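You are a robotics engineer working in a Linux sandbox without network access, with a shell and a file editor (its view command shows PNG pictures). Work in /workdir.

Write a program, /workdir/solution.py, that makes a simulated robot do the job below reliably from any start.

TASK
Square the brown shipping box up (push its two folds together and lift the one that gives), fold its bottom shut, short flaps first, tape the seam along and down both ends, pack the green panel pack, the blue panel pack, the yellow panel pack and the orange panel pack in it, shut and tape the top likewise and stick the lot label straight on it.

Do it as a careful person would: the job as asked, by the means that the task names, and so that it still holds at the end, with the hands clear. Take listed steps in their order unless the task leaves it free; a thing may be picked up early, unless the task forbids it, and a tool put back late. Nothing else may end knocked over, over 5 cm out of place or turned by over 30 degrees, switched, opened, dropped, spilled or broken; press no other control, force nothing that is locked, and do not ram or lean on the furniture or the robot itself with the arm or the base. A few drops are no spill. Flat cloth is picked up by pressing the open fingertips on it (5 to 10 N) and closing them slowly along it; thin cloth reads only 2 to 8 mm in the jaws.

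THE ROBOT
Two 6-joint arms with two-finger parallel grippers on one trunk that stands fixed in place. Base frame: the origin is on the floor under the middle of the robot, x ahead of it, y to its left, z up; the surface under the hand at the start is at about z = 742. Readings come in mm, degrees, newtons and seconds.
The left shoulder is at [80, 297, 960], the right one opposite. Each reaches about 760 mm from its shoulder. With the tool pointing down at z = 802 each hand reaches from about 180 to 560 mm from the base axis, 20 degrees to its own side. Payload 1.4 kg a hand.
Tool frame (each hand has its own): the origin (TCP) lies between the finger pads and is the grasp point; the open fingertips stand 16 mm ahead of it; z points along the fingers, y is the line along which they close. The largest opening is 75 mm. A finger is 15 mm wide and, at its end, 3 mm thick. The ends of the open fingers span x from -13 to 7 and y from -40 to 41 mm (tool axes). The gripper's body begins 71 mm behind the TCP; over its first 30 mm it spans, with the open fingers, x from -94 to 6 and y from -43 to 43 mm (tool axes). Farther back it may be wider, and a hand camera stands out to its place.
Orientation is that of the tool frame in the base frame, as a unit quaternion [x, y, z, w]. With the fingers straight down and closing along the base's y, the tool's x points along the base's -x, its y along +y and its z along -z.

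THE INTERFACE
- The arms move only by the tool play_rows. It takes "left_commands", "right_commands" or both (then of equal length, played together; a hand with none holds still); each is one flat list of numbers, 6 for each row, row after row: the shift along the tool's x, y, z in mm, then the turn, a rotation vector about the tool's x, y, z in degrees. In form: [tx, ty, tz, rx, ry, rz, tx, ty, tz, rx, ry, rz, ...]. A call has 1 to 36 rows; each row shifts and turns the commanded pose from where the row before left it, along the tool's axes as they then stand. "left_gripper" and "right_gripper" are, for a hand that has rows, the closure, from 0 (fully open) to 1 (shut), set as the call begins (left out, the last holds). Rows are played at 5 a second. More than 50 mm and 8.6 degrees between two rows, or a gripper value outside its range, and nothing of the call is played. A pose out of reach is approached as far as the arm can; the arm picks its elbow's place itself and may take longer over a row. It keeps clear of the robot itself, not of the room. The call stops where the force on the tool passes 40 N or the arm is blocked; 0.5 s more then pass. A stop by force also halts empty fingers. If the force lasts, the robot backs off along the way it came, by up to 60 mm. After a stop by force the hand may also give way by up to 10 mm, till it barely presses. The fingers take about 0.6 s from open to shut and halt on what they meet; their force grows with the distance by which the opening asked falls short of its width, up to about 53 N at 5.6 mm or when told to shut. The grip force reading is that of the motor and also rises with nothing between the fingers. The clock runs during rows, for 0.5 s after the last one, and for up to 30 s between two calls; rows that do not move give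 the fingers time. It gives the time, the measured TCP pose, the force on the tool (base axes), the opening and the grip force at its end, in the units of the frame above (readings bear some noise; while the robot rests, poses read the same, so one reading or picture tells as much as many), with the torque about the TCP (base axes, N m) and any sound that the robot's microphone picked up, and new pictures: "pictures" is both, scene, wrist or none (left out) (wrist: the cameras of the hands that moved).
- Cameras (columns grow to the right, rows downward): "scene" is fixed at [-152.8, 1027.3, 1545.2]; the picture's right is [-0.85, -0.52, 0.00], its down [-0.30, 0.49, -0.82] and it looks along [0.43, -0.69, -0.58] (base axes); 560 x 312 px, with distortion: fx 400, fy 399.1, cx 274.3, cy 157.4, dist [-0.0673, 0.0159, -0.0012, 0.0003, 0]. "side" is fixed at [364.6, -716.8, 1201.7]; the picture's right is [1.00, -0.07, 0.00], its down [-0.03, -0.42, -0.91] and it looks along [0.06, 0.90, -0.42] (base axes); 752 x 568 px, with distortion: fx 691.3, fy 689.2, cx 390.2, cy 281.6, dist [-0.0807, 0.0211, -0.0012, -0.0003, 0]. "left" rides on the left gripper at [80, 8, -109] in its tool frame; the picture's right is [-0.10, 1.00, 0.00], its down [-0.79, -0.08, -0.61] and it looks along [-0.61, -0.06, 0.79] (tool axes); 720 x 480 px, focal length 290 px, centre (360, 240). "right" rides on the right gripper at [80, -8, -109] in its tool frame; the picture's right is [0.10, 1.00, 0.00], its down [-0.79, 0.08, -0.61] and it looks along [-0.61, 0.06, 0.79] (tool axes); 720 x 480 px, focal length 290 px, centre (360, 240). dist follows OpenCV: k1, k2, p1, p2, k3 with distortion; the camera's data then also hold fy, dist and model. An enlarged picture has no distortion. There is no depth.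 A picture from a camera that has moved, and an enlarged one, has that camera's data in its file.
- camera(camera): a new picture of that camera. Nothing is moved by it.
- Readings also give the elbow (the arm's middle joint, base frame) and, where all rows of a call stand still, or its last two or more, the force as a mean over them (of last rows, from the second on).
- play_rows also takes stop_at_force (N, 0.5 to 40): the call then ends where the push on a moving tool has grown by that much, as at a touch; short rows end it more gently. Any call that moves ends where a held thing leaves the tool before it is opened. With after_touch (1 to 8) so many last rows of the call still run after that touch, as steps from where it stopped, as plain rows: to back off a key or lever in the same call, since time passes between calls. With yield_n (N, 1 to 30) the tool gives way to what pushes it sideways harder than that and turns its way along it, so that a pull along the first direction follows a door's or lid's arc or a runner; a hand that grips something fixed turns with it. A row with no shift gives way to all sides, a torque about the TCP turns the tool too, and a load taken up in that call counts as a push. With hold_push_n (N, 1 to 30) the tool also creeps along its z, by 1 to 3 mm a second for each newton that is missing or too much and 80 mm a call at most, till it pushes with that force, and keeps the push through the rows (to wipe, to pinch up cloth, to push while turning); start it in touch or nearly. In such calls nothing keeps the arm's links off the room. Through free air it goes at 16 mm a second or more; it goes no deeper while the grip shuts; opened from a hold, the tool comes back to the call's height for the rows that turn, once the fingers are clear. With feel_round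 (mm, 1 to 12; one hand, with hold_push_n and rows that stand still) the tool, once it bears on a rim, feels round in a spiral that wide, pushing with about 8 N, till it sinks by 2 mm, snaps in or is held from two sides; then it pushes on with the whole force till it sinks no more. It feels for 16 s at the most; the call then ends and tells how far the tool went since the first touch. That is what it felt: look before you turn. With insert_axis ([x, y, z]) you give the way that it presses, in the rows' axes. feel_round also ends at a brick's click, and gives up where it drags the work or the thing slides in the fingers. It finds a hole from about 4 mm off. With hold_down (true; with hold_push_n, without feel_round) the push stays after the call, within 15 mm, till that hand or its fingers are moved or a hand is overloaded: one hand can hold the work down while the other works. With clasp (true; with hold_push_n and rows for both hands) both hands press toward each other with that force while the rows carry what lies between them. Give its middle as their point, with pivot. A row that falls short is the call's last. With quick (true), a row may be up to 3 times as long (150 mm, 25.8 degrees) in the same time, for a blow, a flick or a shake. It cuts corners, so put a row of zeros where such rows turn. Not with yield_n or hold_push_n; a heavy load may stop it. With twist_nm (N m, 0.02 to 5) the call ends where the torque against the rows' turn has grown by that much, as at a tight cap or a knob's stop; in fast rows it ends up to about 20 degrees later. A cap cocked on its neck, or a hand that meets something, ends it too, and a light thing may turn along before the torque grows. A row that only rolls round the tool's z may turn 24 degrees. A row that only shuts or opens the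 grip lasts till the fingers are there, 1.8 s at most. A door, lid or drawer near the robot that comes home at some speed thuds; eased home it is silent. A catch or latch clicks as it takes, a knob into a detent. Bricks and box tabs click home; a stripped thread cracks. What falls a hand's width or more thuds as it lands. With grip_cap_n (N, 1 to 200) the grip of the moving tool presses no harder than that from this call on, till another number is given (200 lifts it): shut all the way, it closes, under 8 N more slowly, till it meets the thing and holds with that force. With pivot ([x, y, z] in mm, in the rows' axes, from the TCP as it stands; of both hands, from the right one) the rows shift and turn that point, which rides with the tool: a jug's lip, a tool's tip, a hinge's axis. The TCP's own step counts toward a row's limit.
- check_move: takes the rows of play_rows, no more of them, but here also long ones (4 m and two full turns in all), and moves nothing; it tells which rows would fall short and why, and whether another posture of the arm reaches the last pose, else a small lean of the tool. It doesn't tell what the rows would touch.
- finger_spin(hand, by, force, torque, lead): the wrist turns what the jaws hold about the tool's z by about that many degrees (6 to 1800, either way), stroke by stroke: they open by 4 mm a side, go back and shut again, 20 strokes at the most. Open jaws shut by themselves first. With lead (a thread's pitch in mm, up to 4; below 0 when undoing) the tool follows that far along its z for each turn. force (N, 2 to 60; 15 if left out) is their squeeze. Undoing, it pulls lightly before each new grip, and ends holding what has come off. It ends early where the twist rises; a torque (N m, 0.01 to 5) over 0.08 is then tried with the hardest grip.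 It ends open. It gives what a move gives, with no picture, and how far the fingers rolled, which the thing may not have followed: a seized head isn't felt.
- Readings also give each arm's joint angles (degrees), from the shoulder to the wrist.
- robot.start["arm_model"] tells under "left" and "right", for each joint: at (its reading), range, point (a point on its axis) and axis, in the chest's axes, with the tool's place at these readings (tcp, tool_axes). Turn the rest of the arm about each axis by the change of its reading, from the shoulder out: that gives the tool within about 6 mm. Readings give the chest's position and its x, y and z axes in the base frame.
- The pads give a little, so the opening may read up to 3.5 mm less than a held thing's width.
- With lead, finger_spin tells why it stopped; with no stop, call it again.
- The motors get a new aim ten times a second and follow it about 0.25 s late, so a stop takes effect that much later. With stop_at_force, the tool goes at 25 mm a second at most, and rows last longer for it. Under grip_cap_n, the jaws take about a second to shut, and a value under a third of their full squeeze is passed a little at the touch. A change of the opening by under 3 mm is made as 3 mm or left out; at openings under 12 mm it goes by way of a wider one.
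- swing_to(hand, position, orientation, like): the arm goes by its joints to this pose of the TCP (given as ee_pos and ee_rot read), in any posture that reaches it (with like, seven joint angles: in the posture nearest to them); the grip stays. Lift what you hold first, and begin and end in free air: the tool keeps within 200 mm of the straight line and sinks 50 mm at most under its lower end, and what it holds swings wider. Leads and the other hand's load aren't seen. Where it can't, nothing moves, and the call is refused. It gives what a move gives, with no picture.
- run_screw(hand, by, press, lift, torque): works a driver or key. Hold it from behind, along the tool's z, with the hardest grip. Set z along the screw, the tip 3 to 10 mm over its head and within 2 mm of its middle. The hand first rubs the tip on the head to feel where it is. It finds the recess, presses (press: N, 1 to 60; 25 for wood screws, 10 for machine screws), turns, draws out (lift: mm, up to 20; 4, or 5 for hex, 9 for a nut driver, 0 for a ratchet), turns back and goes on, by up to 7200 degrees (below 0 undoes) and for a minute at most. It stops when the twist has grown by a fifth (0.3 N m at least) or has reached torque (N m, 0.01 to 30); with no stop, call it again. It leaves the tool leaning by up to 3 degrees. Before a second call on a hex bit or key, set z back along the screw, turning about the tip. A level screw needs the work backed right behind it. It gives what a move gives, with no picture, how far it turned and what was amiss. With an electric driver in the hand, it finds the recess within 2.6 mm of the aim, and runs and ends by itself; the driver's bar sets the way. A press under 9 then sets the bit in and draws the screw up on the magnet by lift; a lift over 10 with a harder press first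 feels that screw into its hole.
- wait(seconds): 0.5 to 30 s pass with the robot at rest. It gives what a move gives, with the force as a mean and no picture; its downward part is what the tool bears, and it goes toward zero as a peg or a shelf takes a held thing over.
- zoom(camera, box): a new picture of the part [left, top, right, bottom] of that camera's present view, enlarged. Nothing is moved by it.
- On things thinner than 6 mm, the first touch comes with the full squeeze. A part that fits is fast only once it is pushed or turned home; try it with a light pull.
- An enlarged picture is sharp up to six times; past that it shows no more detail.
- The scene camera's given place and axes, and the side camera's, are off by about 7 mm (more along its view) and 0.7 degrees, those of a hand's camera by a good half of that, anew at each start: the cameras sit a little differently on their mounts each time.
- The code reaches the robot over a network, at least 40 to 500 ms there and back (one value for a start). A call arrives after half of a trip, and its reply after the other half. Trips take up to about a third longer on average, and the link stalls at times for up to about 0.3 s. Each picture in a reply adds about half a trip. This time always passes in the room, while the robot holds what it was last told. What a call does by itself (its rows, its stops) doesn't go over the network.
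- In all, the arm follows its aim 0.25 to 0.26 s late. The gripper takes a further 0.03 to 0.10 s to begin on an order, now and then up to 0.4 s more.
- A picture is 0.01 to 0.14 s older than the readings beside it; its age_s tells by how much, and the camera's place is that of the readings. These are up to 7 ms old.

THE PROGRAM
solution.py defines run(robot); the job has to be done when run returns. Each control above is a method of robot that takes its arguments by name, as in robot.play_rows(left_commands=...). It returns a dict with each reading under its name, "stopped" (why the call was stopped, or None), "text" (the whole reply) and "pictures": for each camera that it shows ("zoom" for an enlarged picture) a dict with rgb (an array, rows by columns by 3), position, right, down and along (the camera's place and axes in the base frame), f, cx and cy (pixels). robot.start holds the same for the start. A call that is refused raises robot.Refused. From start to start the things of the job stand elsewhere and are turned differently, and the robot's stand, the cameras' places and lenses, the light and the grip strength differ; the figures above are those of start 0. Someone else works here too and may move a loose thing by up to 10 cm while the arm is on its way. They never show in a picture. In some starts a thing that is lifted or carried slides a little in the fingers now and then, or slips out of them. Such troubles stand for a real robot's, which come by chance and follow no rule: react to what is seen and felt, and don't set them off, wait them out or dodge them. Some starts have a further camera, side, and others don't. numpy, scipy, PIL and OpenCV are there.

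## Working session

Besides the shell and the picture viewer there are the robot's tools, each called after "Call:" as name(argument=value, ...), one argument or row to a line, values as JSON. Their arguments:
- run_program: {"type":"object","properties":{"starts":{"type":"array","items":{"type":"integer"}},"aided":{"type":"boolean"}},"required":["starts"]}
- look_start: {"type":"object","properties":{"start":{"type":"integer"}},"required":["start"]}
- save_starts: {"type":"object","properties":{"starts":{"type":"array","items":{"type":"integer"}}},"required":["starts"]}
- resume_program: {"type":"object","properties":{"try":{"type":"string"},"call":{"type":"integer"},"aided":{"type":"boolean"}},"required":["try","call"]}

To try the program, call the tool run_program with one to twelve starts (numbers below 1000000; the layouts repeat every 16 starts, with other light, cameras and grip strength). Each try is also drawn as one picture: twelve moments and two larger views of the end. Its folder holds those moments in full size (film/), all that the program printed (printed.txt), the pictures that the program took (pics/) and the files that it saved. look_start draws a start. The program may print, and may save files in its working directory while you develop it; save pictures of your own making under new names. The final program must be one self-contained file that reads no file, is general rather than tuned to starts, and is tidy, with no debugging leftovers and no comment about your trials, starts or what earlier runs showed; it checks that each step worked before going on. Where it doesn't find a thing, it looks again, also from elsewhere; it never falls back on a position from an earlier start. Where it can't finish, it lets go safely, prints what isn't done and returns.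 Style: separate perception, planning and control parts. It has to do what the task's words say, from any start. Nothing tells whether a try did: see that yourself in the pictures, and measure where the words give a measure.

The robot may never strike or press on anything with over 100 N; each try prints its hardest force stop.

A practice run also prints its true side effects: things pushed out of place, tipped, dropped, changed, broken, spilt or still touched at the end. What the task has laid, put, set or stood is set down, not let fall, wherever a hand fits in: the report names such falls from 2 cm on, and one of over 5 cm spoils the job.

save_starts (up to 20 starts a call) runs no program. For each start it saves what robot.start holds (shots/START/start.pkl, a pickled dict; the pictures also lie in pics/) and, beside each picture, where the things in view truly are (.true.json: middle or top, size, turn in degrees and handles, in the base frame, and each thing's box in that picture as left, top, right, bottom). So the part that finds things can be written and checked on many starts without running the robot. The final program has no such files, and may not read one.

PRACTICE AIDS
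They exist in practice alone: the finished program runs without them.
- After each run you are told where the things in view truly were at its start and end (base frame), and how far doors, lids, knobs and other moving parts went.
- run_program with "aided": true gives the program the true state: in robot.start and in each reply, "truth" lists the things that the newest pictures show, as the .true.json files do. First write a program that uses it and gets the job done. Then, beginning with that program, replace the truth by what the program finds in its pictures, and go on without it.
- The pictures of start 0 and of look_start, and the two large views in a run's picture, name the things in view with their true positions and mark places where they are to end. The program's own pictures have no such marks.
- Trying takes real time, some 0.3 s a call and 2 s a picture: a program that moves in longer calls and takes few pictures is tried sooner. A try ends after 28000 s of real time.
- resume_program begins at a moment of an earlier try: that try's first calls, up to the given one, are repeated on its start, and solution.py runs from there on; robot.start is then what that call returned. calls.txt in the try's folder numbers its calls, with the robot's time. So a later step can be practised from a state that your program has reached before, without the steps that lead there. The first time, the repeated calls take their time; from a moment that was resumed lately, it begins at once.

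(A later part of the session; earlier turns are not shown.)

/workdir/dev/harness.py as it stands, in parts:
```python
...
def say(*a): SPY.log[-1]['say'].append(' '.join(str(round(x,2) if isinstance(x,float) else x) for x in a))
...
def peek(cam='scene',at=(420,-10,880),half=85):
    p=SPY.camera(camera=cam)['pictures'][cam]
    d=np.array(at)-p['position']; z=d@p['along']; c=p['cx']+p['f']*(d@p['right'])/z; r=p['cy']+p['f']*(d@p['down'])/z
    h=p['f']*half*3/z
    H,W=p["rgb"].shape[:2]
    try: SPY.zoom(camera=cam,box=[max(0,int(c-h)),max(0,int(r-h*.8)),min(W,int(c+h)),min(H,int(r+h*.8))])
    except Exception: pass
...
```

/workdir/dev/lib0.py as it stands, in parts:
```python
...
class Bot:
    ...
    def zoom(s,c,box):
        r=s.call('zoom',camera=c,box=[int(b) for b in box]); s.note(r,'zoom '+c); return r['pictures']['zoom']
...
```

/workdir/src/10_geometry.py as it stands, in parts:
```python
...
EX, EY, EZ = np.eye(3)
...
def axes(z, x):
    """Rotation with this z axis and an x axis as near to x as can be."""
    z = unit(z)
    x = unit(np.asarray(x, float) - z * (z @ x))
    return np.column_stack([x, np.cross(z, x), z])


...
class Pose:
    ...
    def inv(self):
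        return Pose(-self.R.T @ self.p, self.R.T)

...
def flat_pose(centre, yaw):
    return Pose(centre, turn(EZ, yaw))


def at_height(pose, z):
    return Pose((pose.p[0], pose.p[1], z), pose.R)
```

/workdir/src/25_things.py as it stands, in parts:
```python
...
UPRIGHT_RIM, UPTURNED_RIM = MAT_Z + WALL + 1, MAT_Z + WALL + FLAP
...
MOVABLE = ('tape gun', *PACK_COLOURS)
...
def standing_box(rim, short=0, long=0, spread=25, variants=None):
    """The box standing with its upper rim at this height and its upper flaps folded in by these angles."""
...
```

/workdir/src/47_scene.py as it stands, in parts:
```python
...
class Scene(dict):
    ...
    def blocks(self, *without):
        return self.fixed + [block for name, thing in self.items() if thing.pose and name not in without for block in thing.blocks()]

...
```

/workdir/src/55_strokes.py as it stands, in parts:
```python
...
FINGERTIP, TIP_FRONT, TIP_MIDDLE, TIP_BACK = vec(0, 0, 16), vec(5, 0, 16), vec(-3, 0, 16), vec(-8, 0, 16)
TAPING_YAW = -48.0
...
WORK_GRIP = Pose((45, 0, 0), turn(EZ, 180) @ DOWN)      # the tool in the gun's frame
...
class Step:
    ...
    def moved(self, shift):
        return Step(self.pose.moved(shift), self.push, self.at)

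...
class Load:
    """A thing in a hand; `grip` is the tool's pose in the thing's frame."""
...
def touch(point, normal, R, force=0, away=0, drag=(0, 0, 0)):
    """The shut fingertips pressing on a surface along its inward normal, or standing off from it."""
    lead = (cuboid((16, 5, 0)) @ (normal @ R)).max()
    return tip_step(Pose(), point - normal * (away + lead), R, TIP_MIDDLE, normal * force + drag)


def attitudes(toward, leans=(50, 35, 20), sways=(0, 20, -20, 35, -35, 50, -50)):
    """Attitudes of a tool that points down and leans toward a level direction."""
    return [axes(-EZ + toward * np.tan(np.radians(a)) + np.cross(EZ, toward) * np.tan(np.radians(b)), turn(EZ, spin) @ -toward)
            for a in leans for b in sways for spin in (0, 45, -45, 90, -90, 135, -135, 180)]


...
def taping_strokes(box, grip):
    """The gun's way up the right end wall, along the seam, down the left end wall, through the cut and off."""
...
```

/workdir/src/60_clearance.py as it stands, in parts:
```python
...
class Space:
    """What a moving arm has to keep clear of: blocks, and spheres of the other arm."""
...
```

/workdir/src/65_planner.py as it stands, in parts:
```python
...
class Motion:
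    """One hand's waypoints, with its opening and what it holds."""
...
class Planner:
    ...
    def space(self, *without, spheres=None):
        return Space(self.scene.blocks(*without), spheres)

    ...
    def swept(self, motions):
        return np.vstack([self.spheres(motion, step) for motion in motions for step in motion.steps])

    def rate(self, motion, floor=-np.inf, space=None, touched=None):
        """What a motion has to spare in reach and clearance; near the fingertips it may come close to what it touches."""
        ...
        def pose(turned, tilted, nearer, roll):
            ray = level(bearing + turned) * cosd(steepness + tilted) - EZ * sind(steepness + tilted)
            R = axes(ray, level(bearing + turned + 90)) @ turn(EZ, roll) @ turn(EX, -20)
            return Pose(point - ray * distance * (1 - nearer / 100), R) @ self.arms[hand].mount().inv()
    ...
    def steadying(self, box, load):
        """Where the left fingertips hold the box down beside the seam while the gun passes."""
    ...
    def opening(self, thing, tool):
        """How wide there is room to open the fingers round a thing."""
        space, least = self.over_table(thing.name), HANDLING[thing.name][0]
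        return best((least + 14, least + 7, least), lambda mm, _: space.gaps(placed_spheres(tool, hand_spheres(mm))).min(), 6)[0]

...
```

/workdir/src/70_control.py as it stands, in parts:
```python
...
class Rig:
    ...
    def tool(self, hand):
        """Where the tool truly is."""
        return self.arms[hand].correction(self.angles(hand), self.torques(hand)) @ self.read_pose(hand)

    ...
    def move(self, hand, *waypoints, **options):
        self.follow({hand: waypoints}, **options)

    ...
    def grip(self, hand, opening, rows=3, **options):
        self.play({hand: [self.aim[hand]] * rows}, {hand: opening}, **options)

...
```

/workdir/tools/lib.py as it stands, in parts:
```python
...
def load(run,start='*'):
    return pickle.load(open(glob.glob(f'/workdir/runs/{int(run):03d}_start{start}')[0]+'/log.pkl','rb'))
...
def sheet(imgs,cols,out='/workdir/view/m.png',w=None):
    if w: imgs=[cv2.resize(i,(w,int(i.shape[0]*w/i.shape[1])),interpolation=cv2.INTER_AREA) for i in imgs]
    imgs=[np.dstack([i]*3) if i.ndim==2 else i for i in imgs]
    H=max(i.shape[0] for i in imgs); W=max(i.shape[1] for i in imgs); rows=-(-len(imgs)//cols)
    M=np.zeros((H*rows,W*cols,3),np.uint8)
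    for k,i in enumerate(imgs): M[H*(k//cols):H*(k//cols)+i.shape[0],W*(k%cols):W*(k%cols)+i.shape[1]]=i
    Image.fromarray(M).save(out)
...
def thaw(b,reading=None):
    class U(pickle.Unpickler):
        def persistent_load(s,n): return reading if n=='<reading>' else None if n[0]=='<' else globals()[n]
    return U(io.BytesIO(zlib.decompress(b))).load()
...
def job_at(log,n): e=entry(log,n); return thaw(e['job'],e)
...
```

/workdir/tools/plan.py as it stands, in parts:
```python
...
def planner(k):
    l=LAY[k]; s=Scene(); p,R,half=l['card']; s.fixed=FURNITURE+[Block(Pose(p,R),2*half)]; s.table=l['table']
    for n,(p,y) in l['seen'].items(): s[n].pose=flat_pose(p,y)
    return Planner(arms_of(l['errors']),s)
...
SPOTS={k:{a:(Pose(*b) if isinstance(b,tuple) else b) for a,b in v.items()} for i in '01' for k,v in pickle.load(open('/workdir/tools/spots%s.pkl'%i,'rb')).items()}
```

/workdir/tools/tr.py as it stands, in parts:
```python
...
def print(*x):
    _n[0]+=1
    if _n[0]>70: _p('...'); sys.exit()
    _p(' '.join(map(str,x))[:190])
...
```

View /workdir/runs/123_start228/film.png

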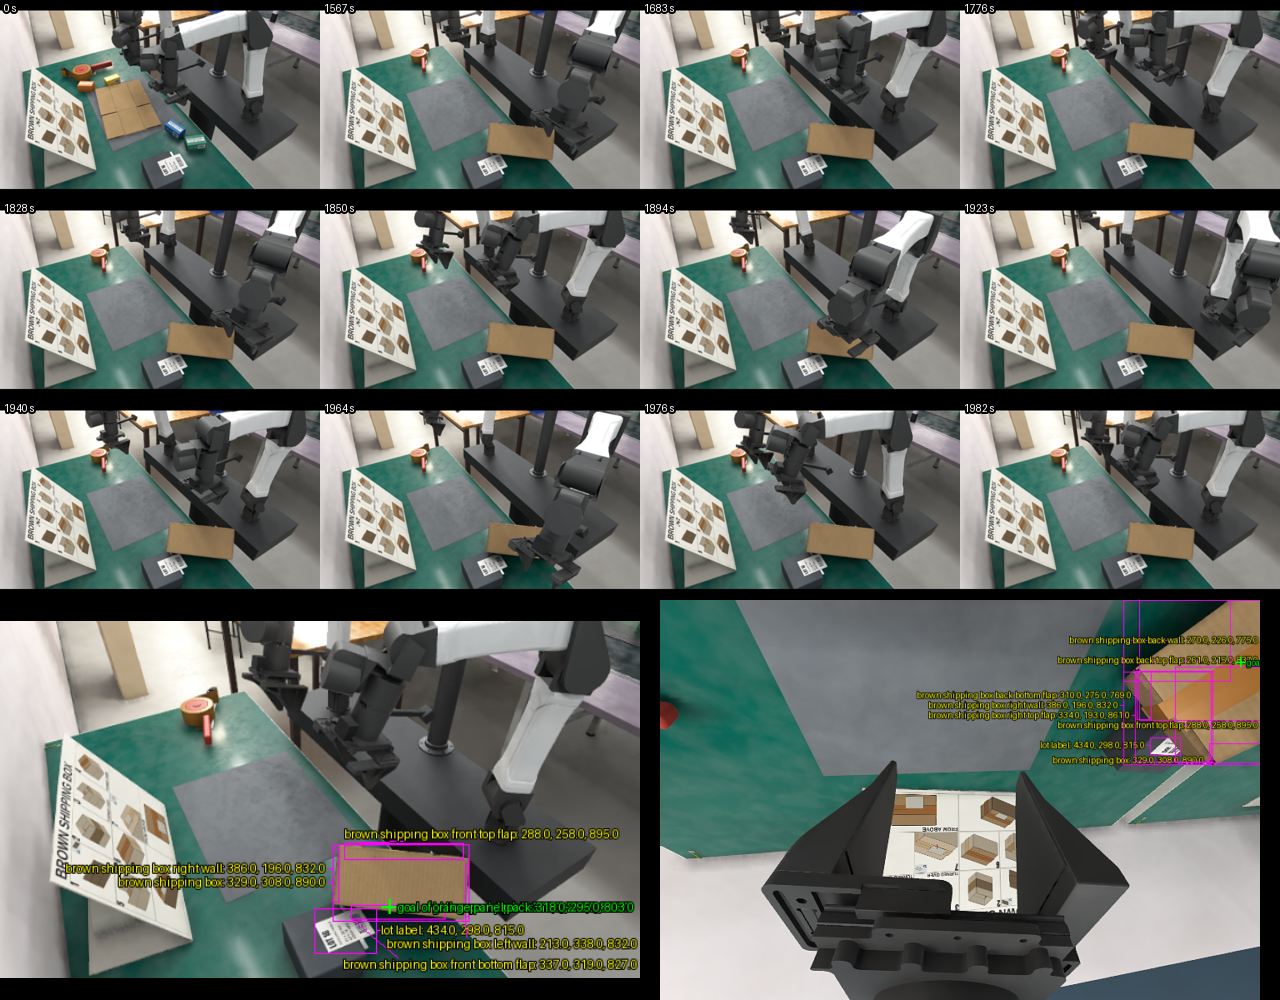

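```bash
cd /workdir && grep -n "def touch" -B22 -A22 src/55_strokes.py | cut -c1-170; cat > tools/steady.py <<'E'
exec(open('tools/lib.py').read())
for d in sorted(glob.glob('runs/*/log.pkl')):
    if int(d[5:8]) not in [int(a) for a in sys.argv[1:]]: continue
    L=pickle.load(open(d,'rb'))
    for i,e in enumerate(L):
        if e['where']==['tape','lay_tape'] and 'left_commands' in e['args'] and e['left_width']<5 and e['left_force'][2]>10 and i+6<len(L):
            j=thaw(e['job'],e); box=j.scene['box'].pose; st=j.rig.last['left']; o=[]
            for x in L[i:i+6]:
                r=thaw(x['job'],x).rig; o.append('%s'%np.round(box.inv()@(r.tool('left')@st.at)).astype(int))
            R=box.R.T@st.pose.R
            print(d[5:-8],e['step'],'z',np.round(R[:,2]*100).astype(int),'x',np.round(R[:,0]*100).astype(int),st.at,o[0],o[3],o[4],o[5],'Fz',L[i+5]['left_force'][2])
E
python3 tools/steady.py 123
```

```text
35-def as_step(goal):
36-    return goal if isinstance(goal, Step) else Step(goal)
37-
38-
39-class Load:
40-    """A thing in a hand; `grip` is the tool's pose in the thing's frame."""
41-
42-    def __init__(self, thing, grip):
43-        self.thing, self.grip = thing, grip
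44-        self.centre, self.spheres = grip.inv() @ thing.centre, placed_spheres(grip.inv(), thing.spheres)
45-
46-
47-def lean(toward, angle, x):
48-    """The tool pointing down, its tip leaning by this angle toward a level direction."""
49-    return axes(-EZ * cosd(angle) + unit(toward) * sind(angle), x)
50-
51-
52-def tip_step(frame, point, R, at=FINGERTIP, push=(0, 0, 0)):
53-    """A point of the tool at a place, with an attitude and a push, all given in a thing's frame."""
54-    return Step(frame @ Pose(np.asarray(point, float) - R @ at, R), frame.R @ push, at)
55-
56-
57:def touch(point, normal, R, force=0, away=0, drag=(0, 0, 0)):
58-    """The shut fingertips pressing on a surface along its inward normal, or standing off from it."""
59-    lead = (cuboid((16, 5, 0)) @ (normal @ R)).max()
60-    return tip_step(Pose(), point - normal * (away + lead), R, TIP_MIDDLE, normal * force + drag)
61-
62-
63-def attitudes(toward, leans=(50, 35, 20), sways=(0, 20, -20, 35, -35, 50, -50)):
64-    """Attitudes of a tool that points down and leans toward a level direction."""
65-    return [axes(-EZ + toward * np.tan(np.radians(a)) + np.cross(EZ, toward) * np.tan(np.radians(b)), turn(EZ, spin) @ -toward)
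66-            for a in leans for b in sways for spin in (0, 45, -45, 90, -90, 135, -135, 180)]
67-
68-
69-def dragging_path(flat, goal, hand, force=8):
70-    """One hand's part in drawing the flat box over the table, with a fingertip on top that is steep enough to take it along."""
71-    def at(part, force=0, away=0, drag=(0, 0, 0)):
72-        spot = flat.blend(goal, part) @ point
73-        return touch(spot, -EZ, lean(outward(hand, spot), 12, -outward(hand, spot)), force, away, drag)
74-    point = (-50, -25, 9) if hand == 'left' else (170, -25, 11)
75-    way = goal @ point - flat @ point
76-    drag = way / (np.linalg.norm(way) + 10) * force * .45
77-    return [at(0, 0, 40), at(0), at(0, force)] + [at(part, force, 0, drag) for part in (0, .5, 1)] + [at(1, force), at(1), at(1, 0, 40)]
78-
79-
123_start228 4 z [ 41 -70 -59] x [-91 -31 -26] [-3.  0. 16.] [39 59  4] [39 58  4] [39 58  4] [31 72 27] Fz -0.6
123_start228 11 z [ 41 -70 -59] x [-91 -31 -26] [-3.  0. 16.] [-41  56   6] [-41  56   6] [-41  56   6] [-54  70  11] Fz -5.4
123_start229 4 z [ 61 -61 -51] x [-36  36 -86] [-3.  0. 16.] [-39  60  10] [-39  60  10] [-39  60  10] [-55  71  24] Fz -1.1
123_start229 11 z [ 70 -41 -59] x [-72 -40 -57] [-3.  0. 16.] [-40  58   9] [-40  57   9] [-40  58   9] [-58  66  23] Fz -0.2
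123_start230 4 z [ 61 -61 -51] x [-36  36 -86] [-3.  0. 16.] [-38  57   8] [-37  57   8] [-37  57   8] [-54  68  22] Fz -1.3
123_start230 11 z [ 70 -41 -59] x [-72 -40 -57] [-3.  0. 16.] [-41  56   8] [-41  56   8] [-41  56   8] [-54  65  27] Fz -0.2
123_start231 4 z [ 70 -41 -59] x [-72 -40 -57] [-3.  0. 16.] [-40  59   8] [-42  58   8] [-42  58   8] [-54  67  24] Fz -0.7
123_start231 11 z [ 75 -23 -63] x [-67 -26 -70] [-3.  0. 16.] [-36  58  10] [-38  59   9] [-38  59   9] [-53  65  28] Fz -1.9
123_start232 4 z [ 61 -61 -51] x [-36  36 -86] [-3.  0. 16.] [-41  58   8] [-40  58   8] [-40  58   8] [-54  69  25] Fz -1.0
123_start232 11 z [ 61 -61 -51] x [-36  36 -86] [-3.  0. 16.] [-40  61   9] [-39  60   9] [-39  60   9] [-57  69  25] Fz -0.8
123_start233 4 z [ 70 -41 -59] x [-72 -40 -57] [-3.  0. 16.] [-43  59   7] [-43  60   7] [-43  60   7] [-57  68  25] Fz -0.9
123_start233 11 z [ 70 -41 -59] x [-72 -40 -57] [-3.  0. 16.] [-42  59   8] [-42  59   8] [-42  59   8] [-58  65  24] Fz -1.8
123_start234 4 z [ 61 -61 -51] x [-36  36 -86] [-3.  0. 16.] [-40  60   6] [-40  60   6] [-40  60   6] [-54  72  22] Fz -0.3
123_start234 11 z [ 70 -41 -59] x [-72 -40 -57] [-3.  0. 16.] [-43  58   4] [-43  58   4] [-43  58   4] [-57  66  23] Fz -1.9
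123_start235 4 z [ 61 -61 -51] x [-36  36 -86] [-3.  0. 16.] [-33  59  12] [-33  59  12] [-33  59  12] [-52  68  23] Fz -0.3
123_start235 11 z [ 61 -61 -51] x [-36  36 -86] [-3.  0. 16.] [-28  60  12] [-28  61  12] [-28  61  12] [-49  70  19] Fz -1.0
123_start240 4 z [ 70 -41 -59] x [-72 -40 -57] [-3.  0. 16.] [-39  61   9] [-39  61   9] [-39  61   9] [-54  67  24] Fz -1.5
123_start240 11 z [ 70 -41 -59] x [-72 -40 -57] [-3.  0. 16.] [-39  61  10] [-39  61  11] [-39  61  11] [-56  67  23] Fz -0.6
123_start241 4 z [ 61 -61 -51] x [-36  36 -86] [-3.  0. 16.] [-39  58  10] [-39  58  10] [-39  58  10] [-55  69  21] Fz -0.8
123_start241 11 z [ 70 -41 -59] x [-72 -40 -57] [-3.  0. 16.] [-42  57   8] [-42  57   8] [-42  57   8] [-57  67  23] Fz -1.2
123_start242 4 z [ 61 -61 -51] x [-36  36 -86] [-3.  0. 16.] [-37  58  12] [-37  58  12] [-37  58  12] [-54  70  22] Fz 0.1
123_start242 11 z [ 61 -61 -51] x [-36  36 -86] [-3.  0. 16.] [-34  55  12] [-34  55  12] [-34  55  12] [-54  64  22] Fz -0.7
123_start243 4 z [ 41 -70 -59] x [-91 -31 -26] [-3.  0. 16.] [40 57  3] [40 57  3] [40 57  3] [32 72 27] Fz -1.3
123_start243 11 z [ 41 -70 -59] x [-40 -72  57] [-3.  0. 16.] [-40  61   5] [-40  60   5] [-40  59   5] [-48  73  21] Fz -1.2
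```

```bash
cd /workdir && cat > dev/x1.py <<'E'
def main(job):
    rig=job.rig
    def pk():
        p=rig.tool('left')@TIP_MIDDLE
        for cam in ('scene','side'):
            try: peek(cam,p,25)
            except Exception: pass
        SPY.camera(camera='left'); SPY.zoom(camera='left',box=[260,130,460,270])
        say('F',rig.reading['left_force'],rig.opening('left'))
    pk()
    box=job.scene['box'].pose
    steady=job.plan.steadying(box,rig.loads['right'])[0].steps
    rig.last['left']=steady[2]
    rig.move('left',steady[1],step=12); pk()
    rig.move('left',steady[0],step=12); pk()
    rig.move('left',steady[0].moved(EZ*30),step=12); pk()
E
./build.py 123_228:583 dev/x1.py
```

```text
resume 123_start228 call 583 step 11
```

Call:
resume_program(
  try="123_start228",
  call=583,
  aided=true,
)

```text
start 228: the program ran to its end; ended at 1202 s after 27 calls; force stops 0; side effects: lot carton front top is still touched; lot gun is still touched; picture: runs/124_start228/film.png
truly, at the start (base frame, mm): brown shipping box middle [442.0, -61.0, 744.0], turned -100.0 degrees; green panel pack middle [276.0, 236.0, 760.0], turned 158.0 degrees; brown shipping box inside top [398.0, -53.0, 820.0], turned -100.0 degrees; blue panel pack middle [307.0, 132.0, 761.0], turned 107.0 degrees; yellow panel pack middle [411.0, -356.0, 761.0], turned -177.0 degrees; orange panel pack middle [556.0, -378.0, 761.0], turned -34.0 degrees; lot label middle [433.0, 298.0, 815.0], turned -97.0 degrees; brown shipping box back bottom flap middle [328.0, -193.0, 753.0], turned to 0.0 degrees (shut 90.0, open 0.0); brown shipping box front bottom flap middle [354.0, -46.0, 744.0], turned to 0.0 degrees (shut 90.0, open 0.0); brown shipping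 box back wall middle [416.0, -209.0, 753.0], turned to 178.0 degrees (shut 90.0, open 0.0); brown shipping box left bottom flap middle [365.0, -12.0, 750.0], turned to 0.0 degrees (shut 90.0, open 0.0); brown shipping box left wall middle [448.0, -27.0, 750.0], turned to 2.0 degrees (shut 90.0, open 0.0); label feeder middle [471.0, 294.0, 777.0], turned -97.0 degrees; brown shipping box back top flap middle [503.0, -224.0, 753.0], turned to 0.0 degrees (shut 90.0, open 0.0); brown shipping box front top flap middle [529.0, -77.0, 744.0], turned to 0.0 degrees (shut 90.0, open 0.0); brown shipping box left top flap middle [532.0, -42.0, 750.0], turned to 0.0 degrees (shut 90.0, open 0.0)
truly, at the end (base frame, mm): brown shipping box middle [441.0, 26.0, 827.0], turned -49.0 degrees; lot label middle [433.0, 298.0, 815.0], turned -97.0 degrees; brown shipping box front top flap middle [405.0, -6.0, 869.0], turned to 90.1 degrees (shut 90.0, open 0.0); brown shipping box left top flap middle [332.0, 25.0, 859.0], turned to 89.9 degrees (shut 90.0, open 0.0); red tape gun middle [253.0, 93.0, 940.0], turned -46.0 degrees; brown shipping box left wall middle [313.0, 60.0, 813.0], turned to 87.4 degrees (shut 90.0, open 0.0); brown shipping box back top flap middle [352.0, -60.0, 852.0], turned to 90.2 degrees (shut 90.0, open 0.0); brown shipping box front bottom flap middle [420.0, 9.0, 770.0], turned to 90.0 degrees (shut 90.0, open 0.0); brown shipping box left bottom flap middle [346.0, 39.0, 767.0], turned to 89.7 degrees (shut 90.0, open 0.0); brown shipping box back bottom flap middle [366.0, -44.0, 753.0], turned to 90.0 degrees (shut 90.0, open 0.0); brown shipping box back wall middle [331.0, -76.0, 795.0], turned to 92.6 degrees (shut 90.0, open 0.0); label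 feeder middle [471.0, 294.0, 777.0], turned -97.0 degrees; boxing leaflet middle [738.0, -83.0, 873.0], turned -98.0 degrees
truly, parts that move: brown shipping box back bottom flap turns from 90 (shut) to 0 (open) degrees: 0 at the start, -1.5 to 90.2 on the way, 90 at the end; brown shipping box front bottom flap turns from 90 (shut) to 0 (open) degrees: 0 at the start, -1.5 to 90.5 on the way, 90 at the end; brown shipping box back wall turns from 90 (shut) to 0 (open) degrees: 178 at the start, 45 to 178 on the way, 92.6 at the end; brown shipping box left bottom flap turns from 90 (shut) to 0 (open) degrees: 0 at the start, 0 to 169.6 on the way, 89.7 at the end; brown shipping box left wall turns from 90 (shut) to 0 (open) degrees: 2 at the start, 2 to 135 on the way, 87.4 at the end; brown shipping box back top flap turns from 90 (shut) to 0 (open) degrees: 0 at the start, -1.5 to 90.4 on the way, 90.2 at the end; brown shipping box front top flap turns from 90 (shut) to 0 (open) degrees: 0 at the start, -1.3 to 90.1 on the way, 90.1 at the end; brown shipping box left top flap turns from 90 (shut) to 0 (open) degrees: 0 at the start, 0 to 98.4 on the way, 89.9 at the end
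```

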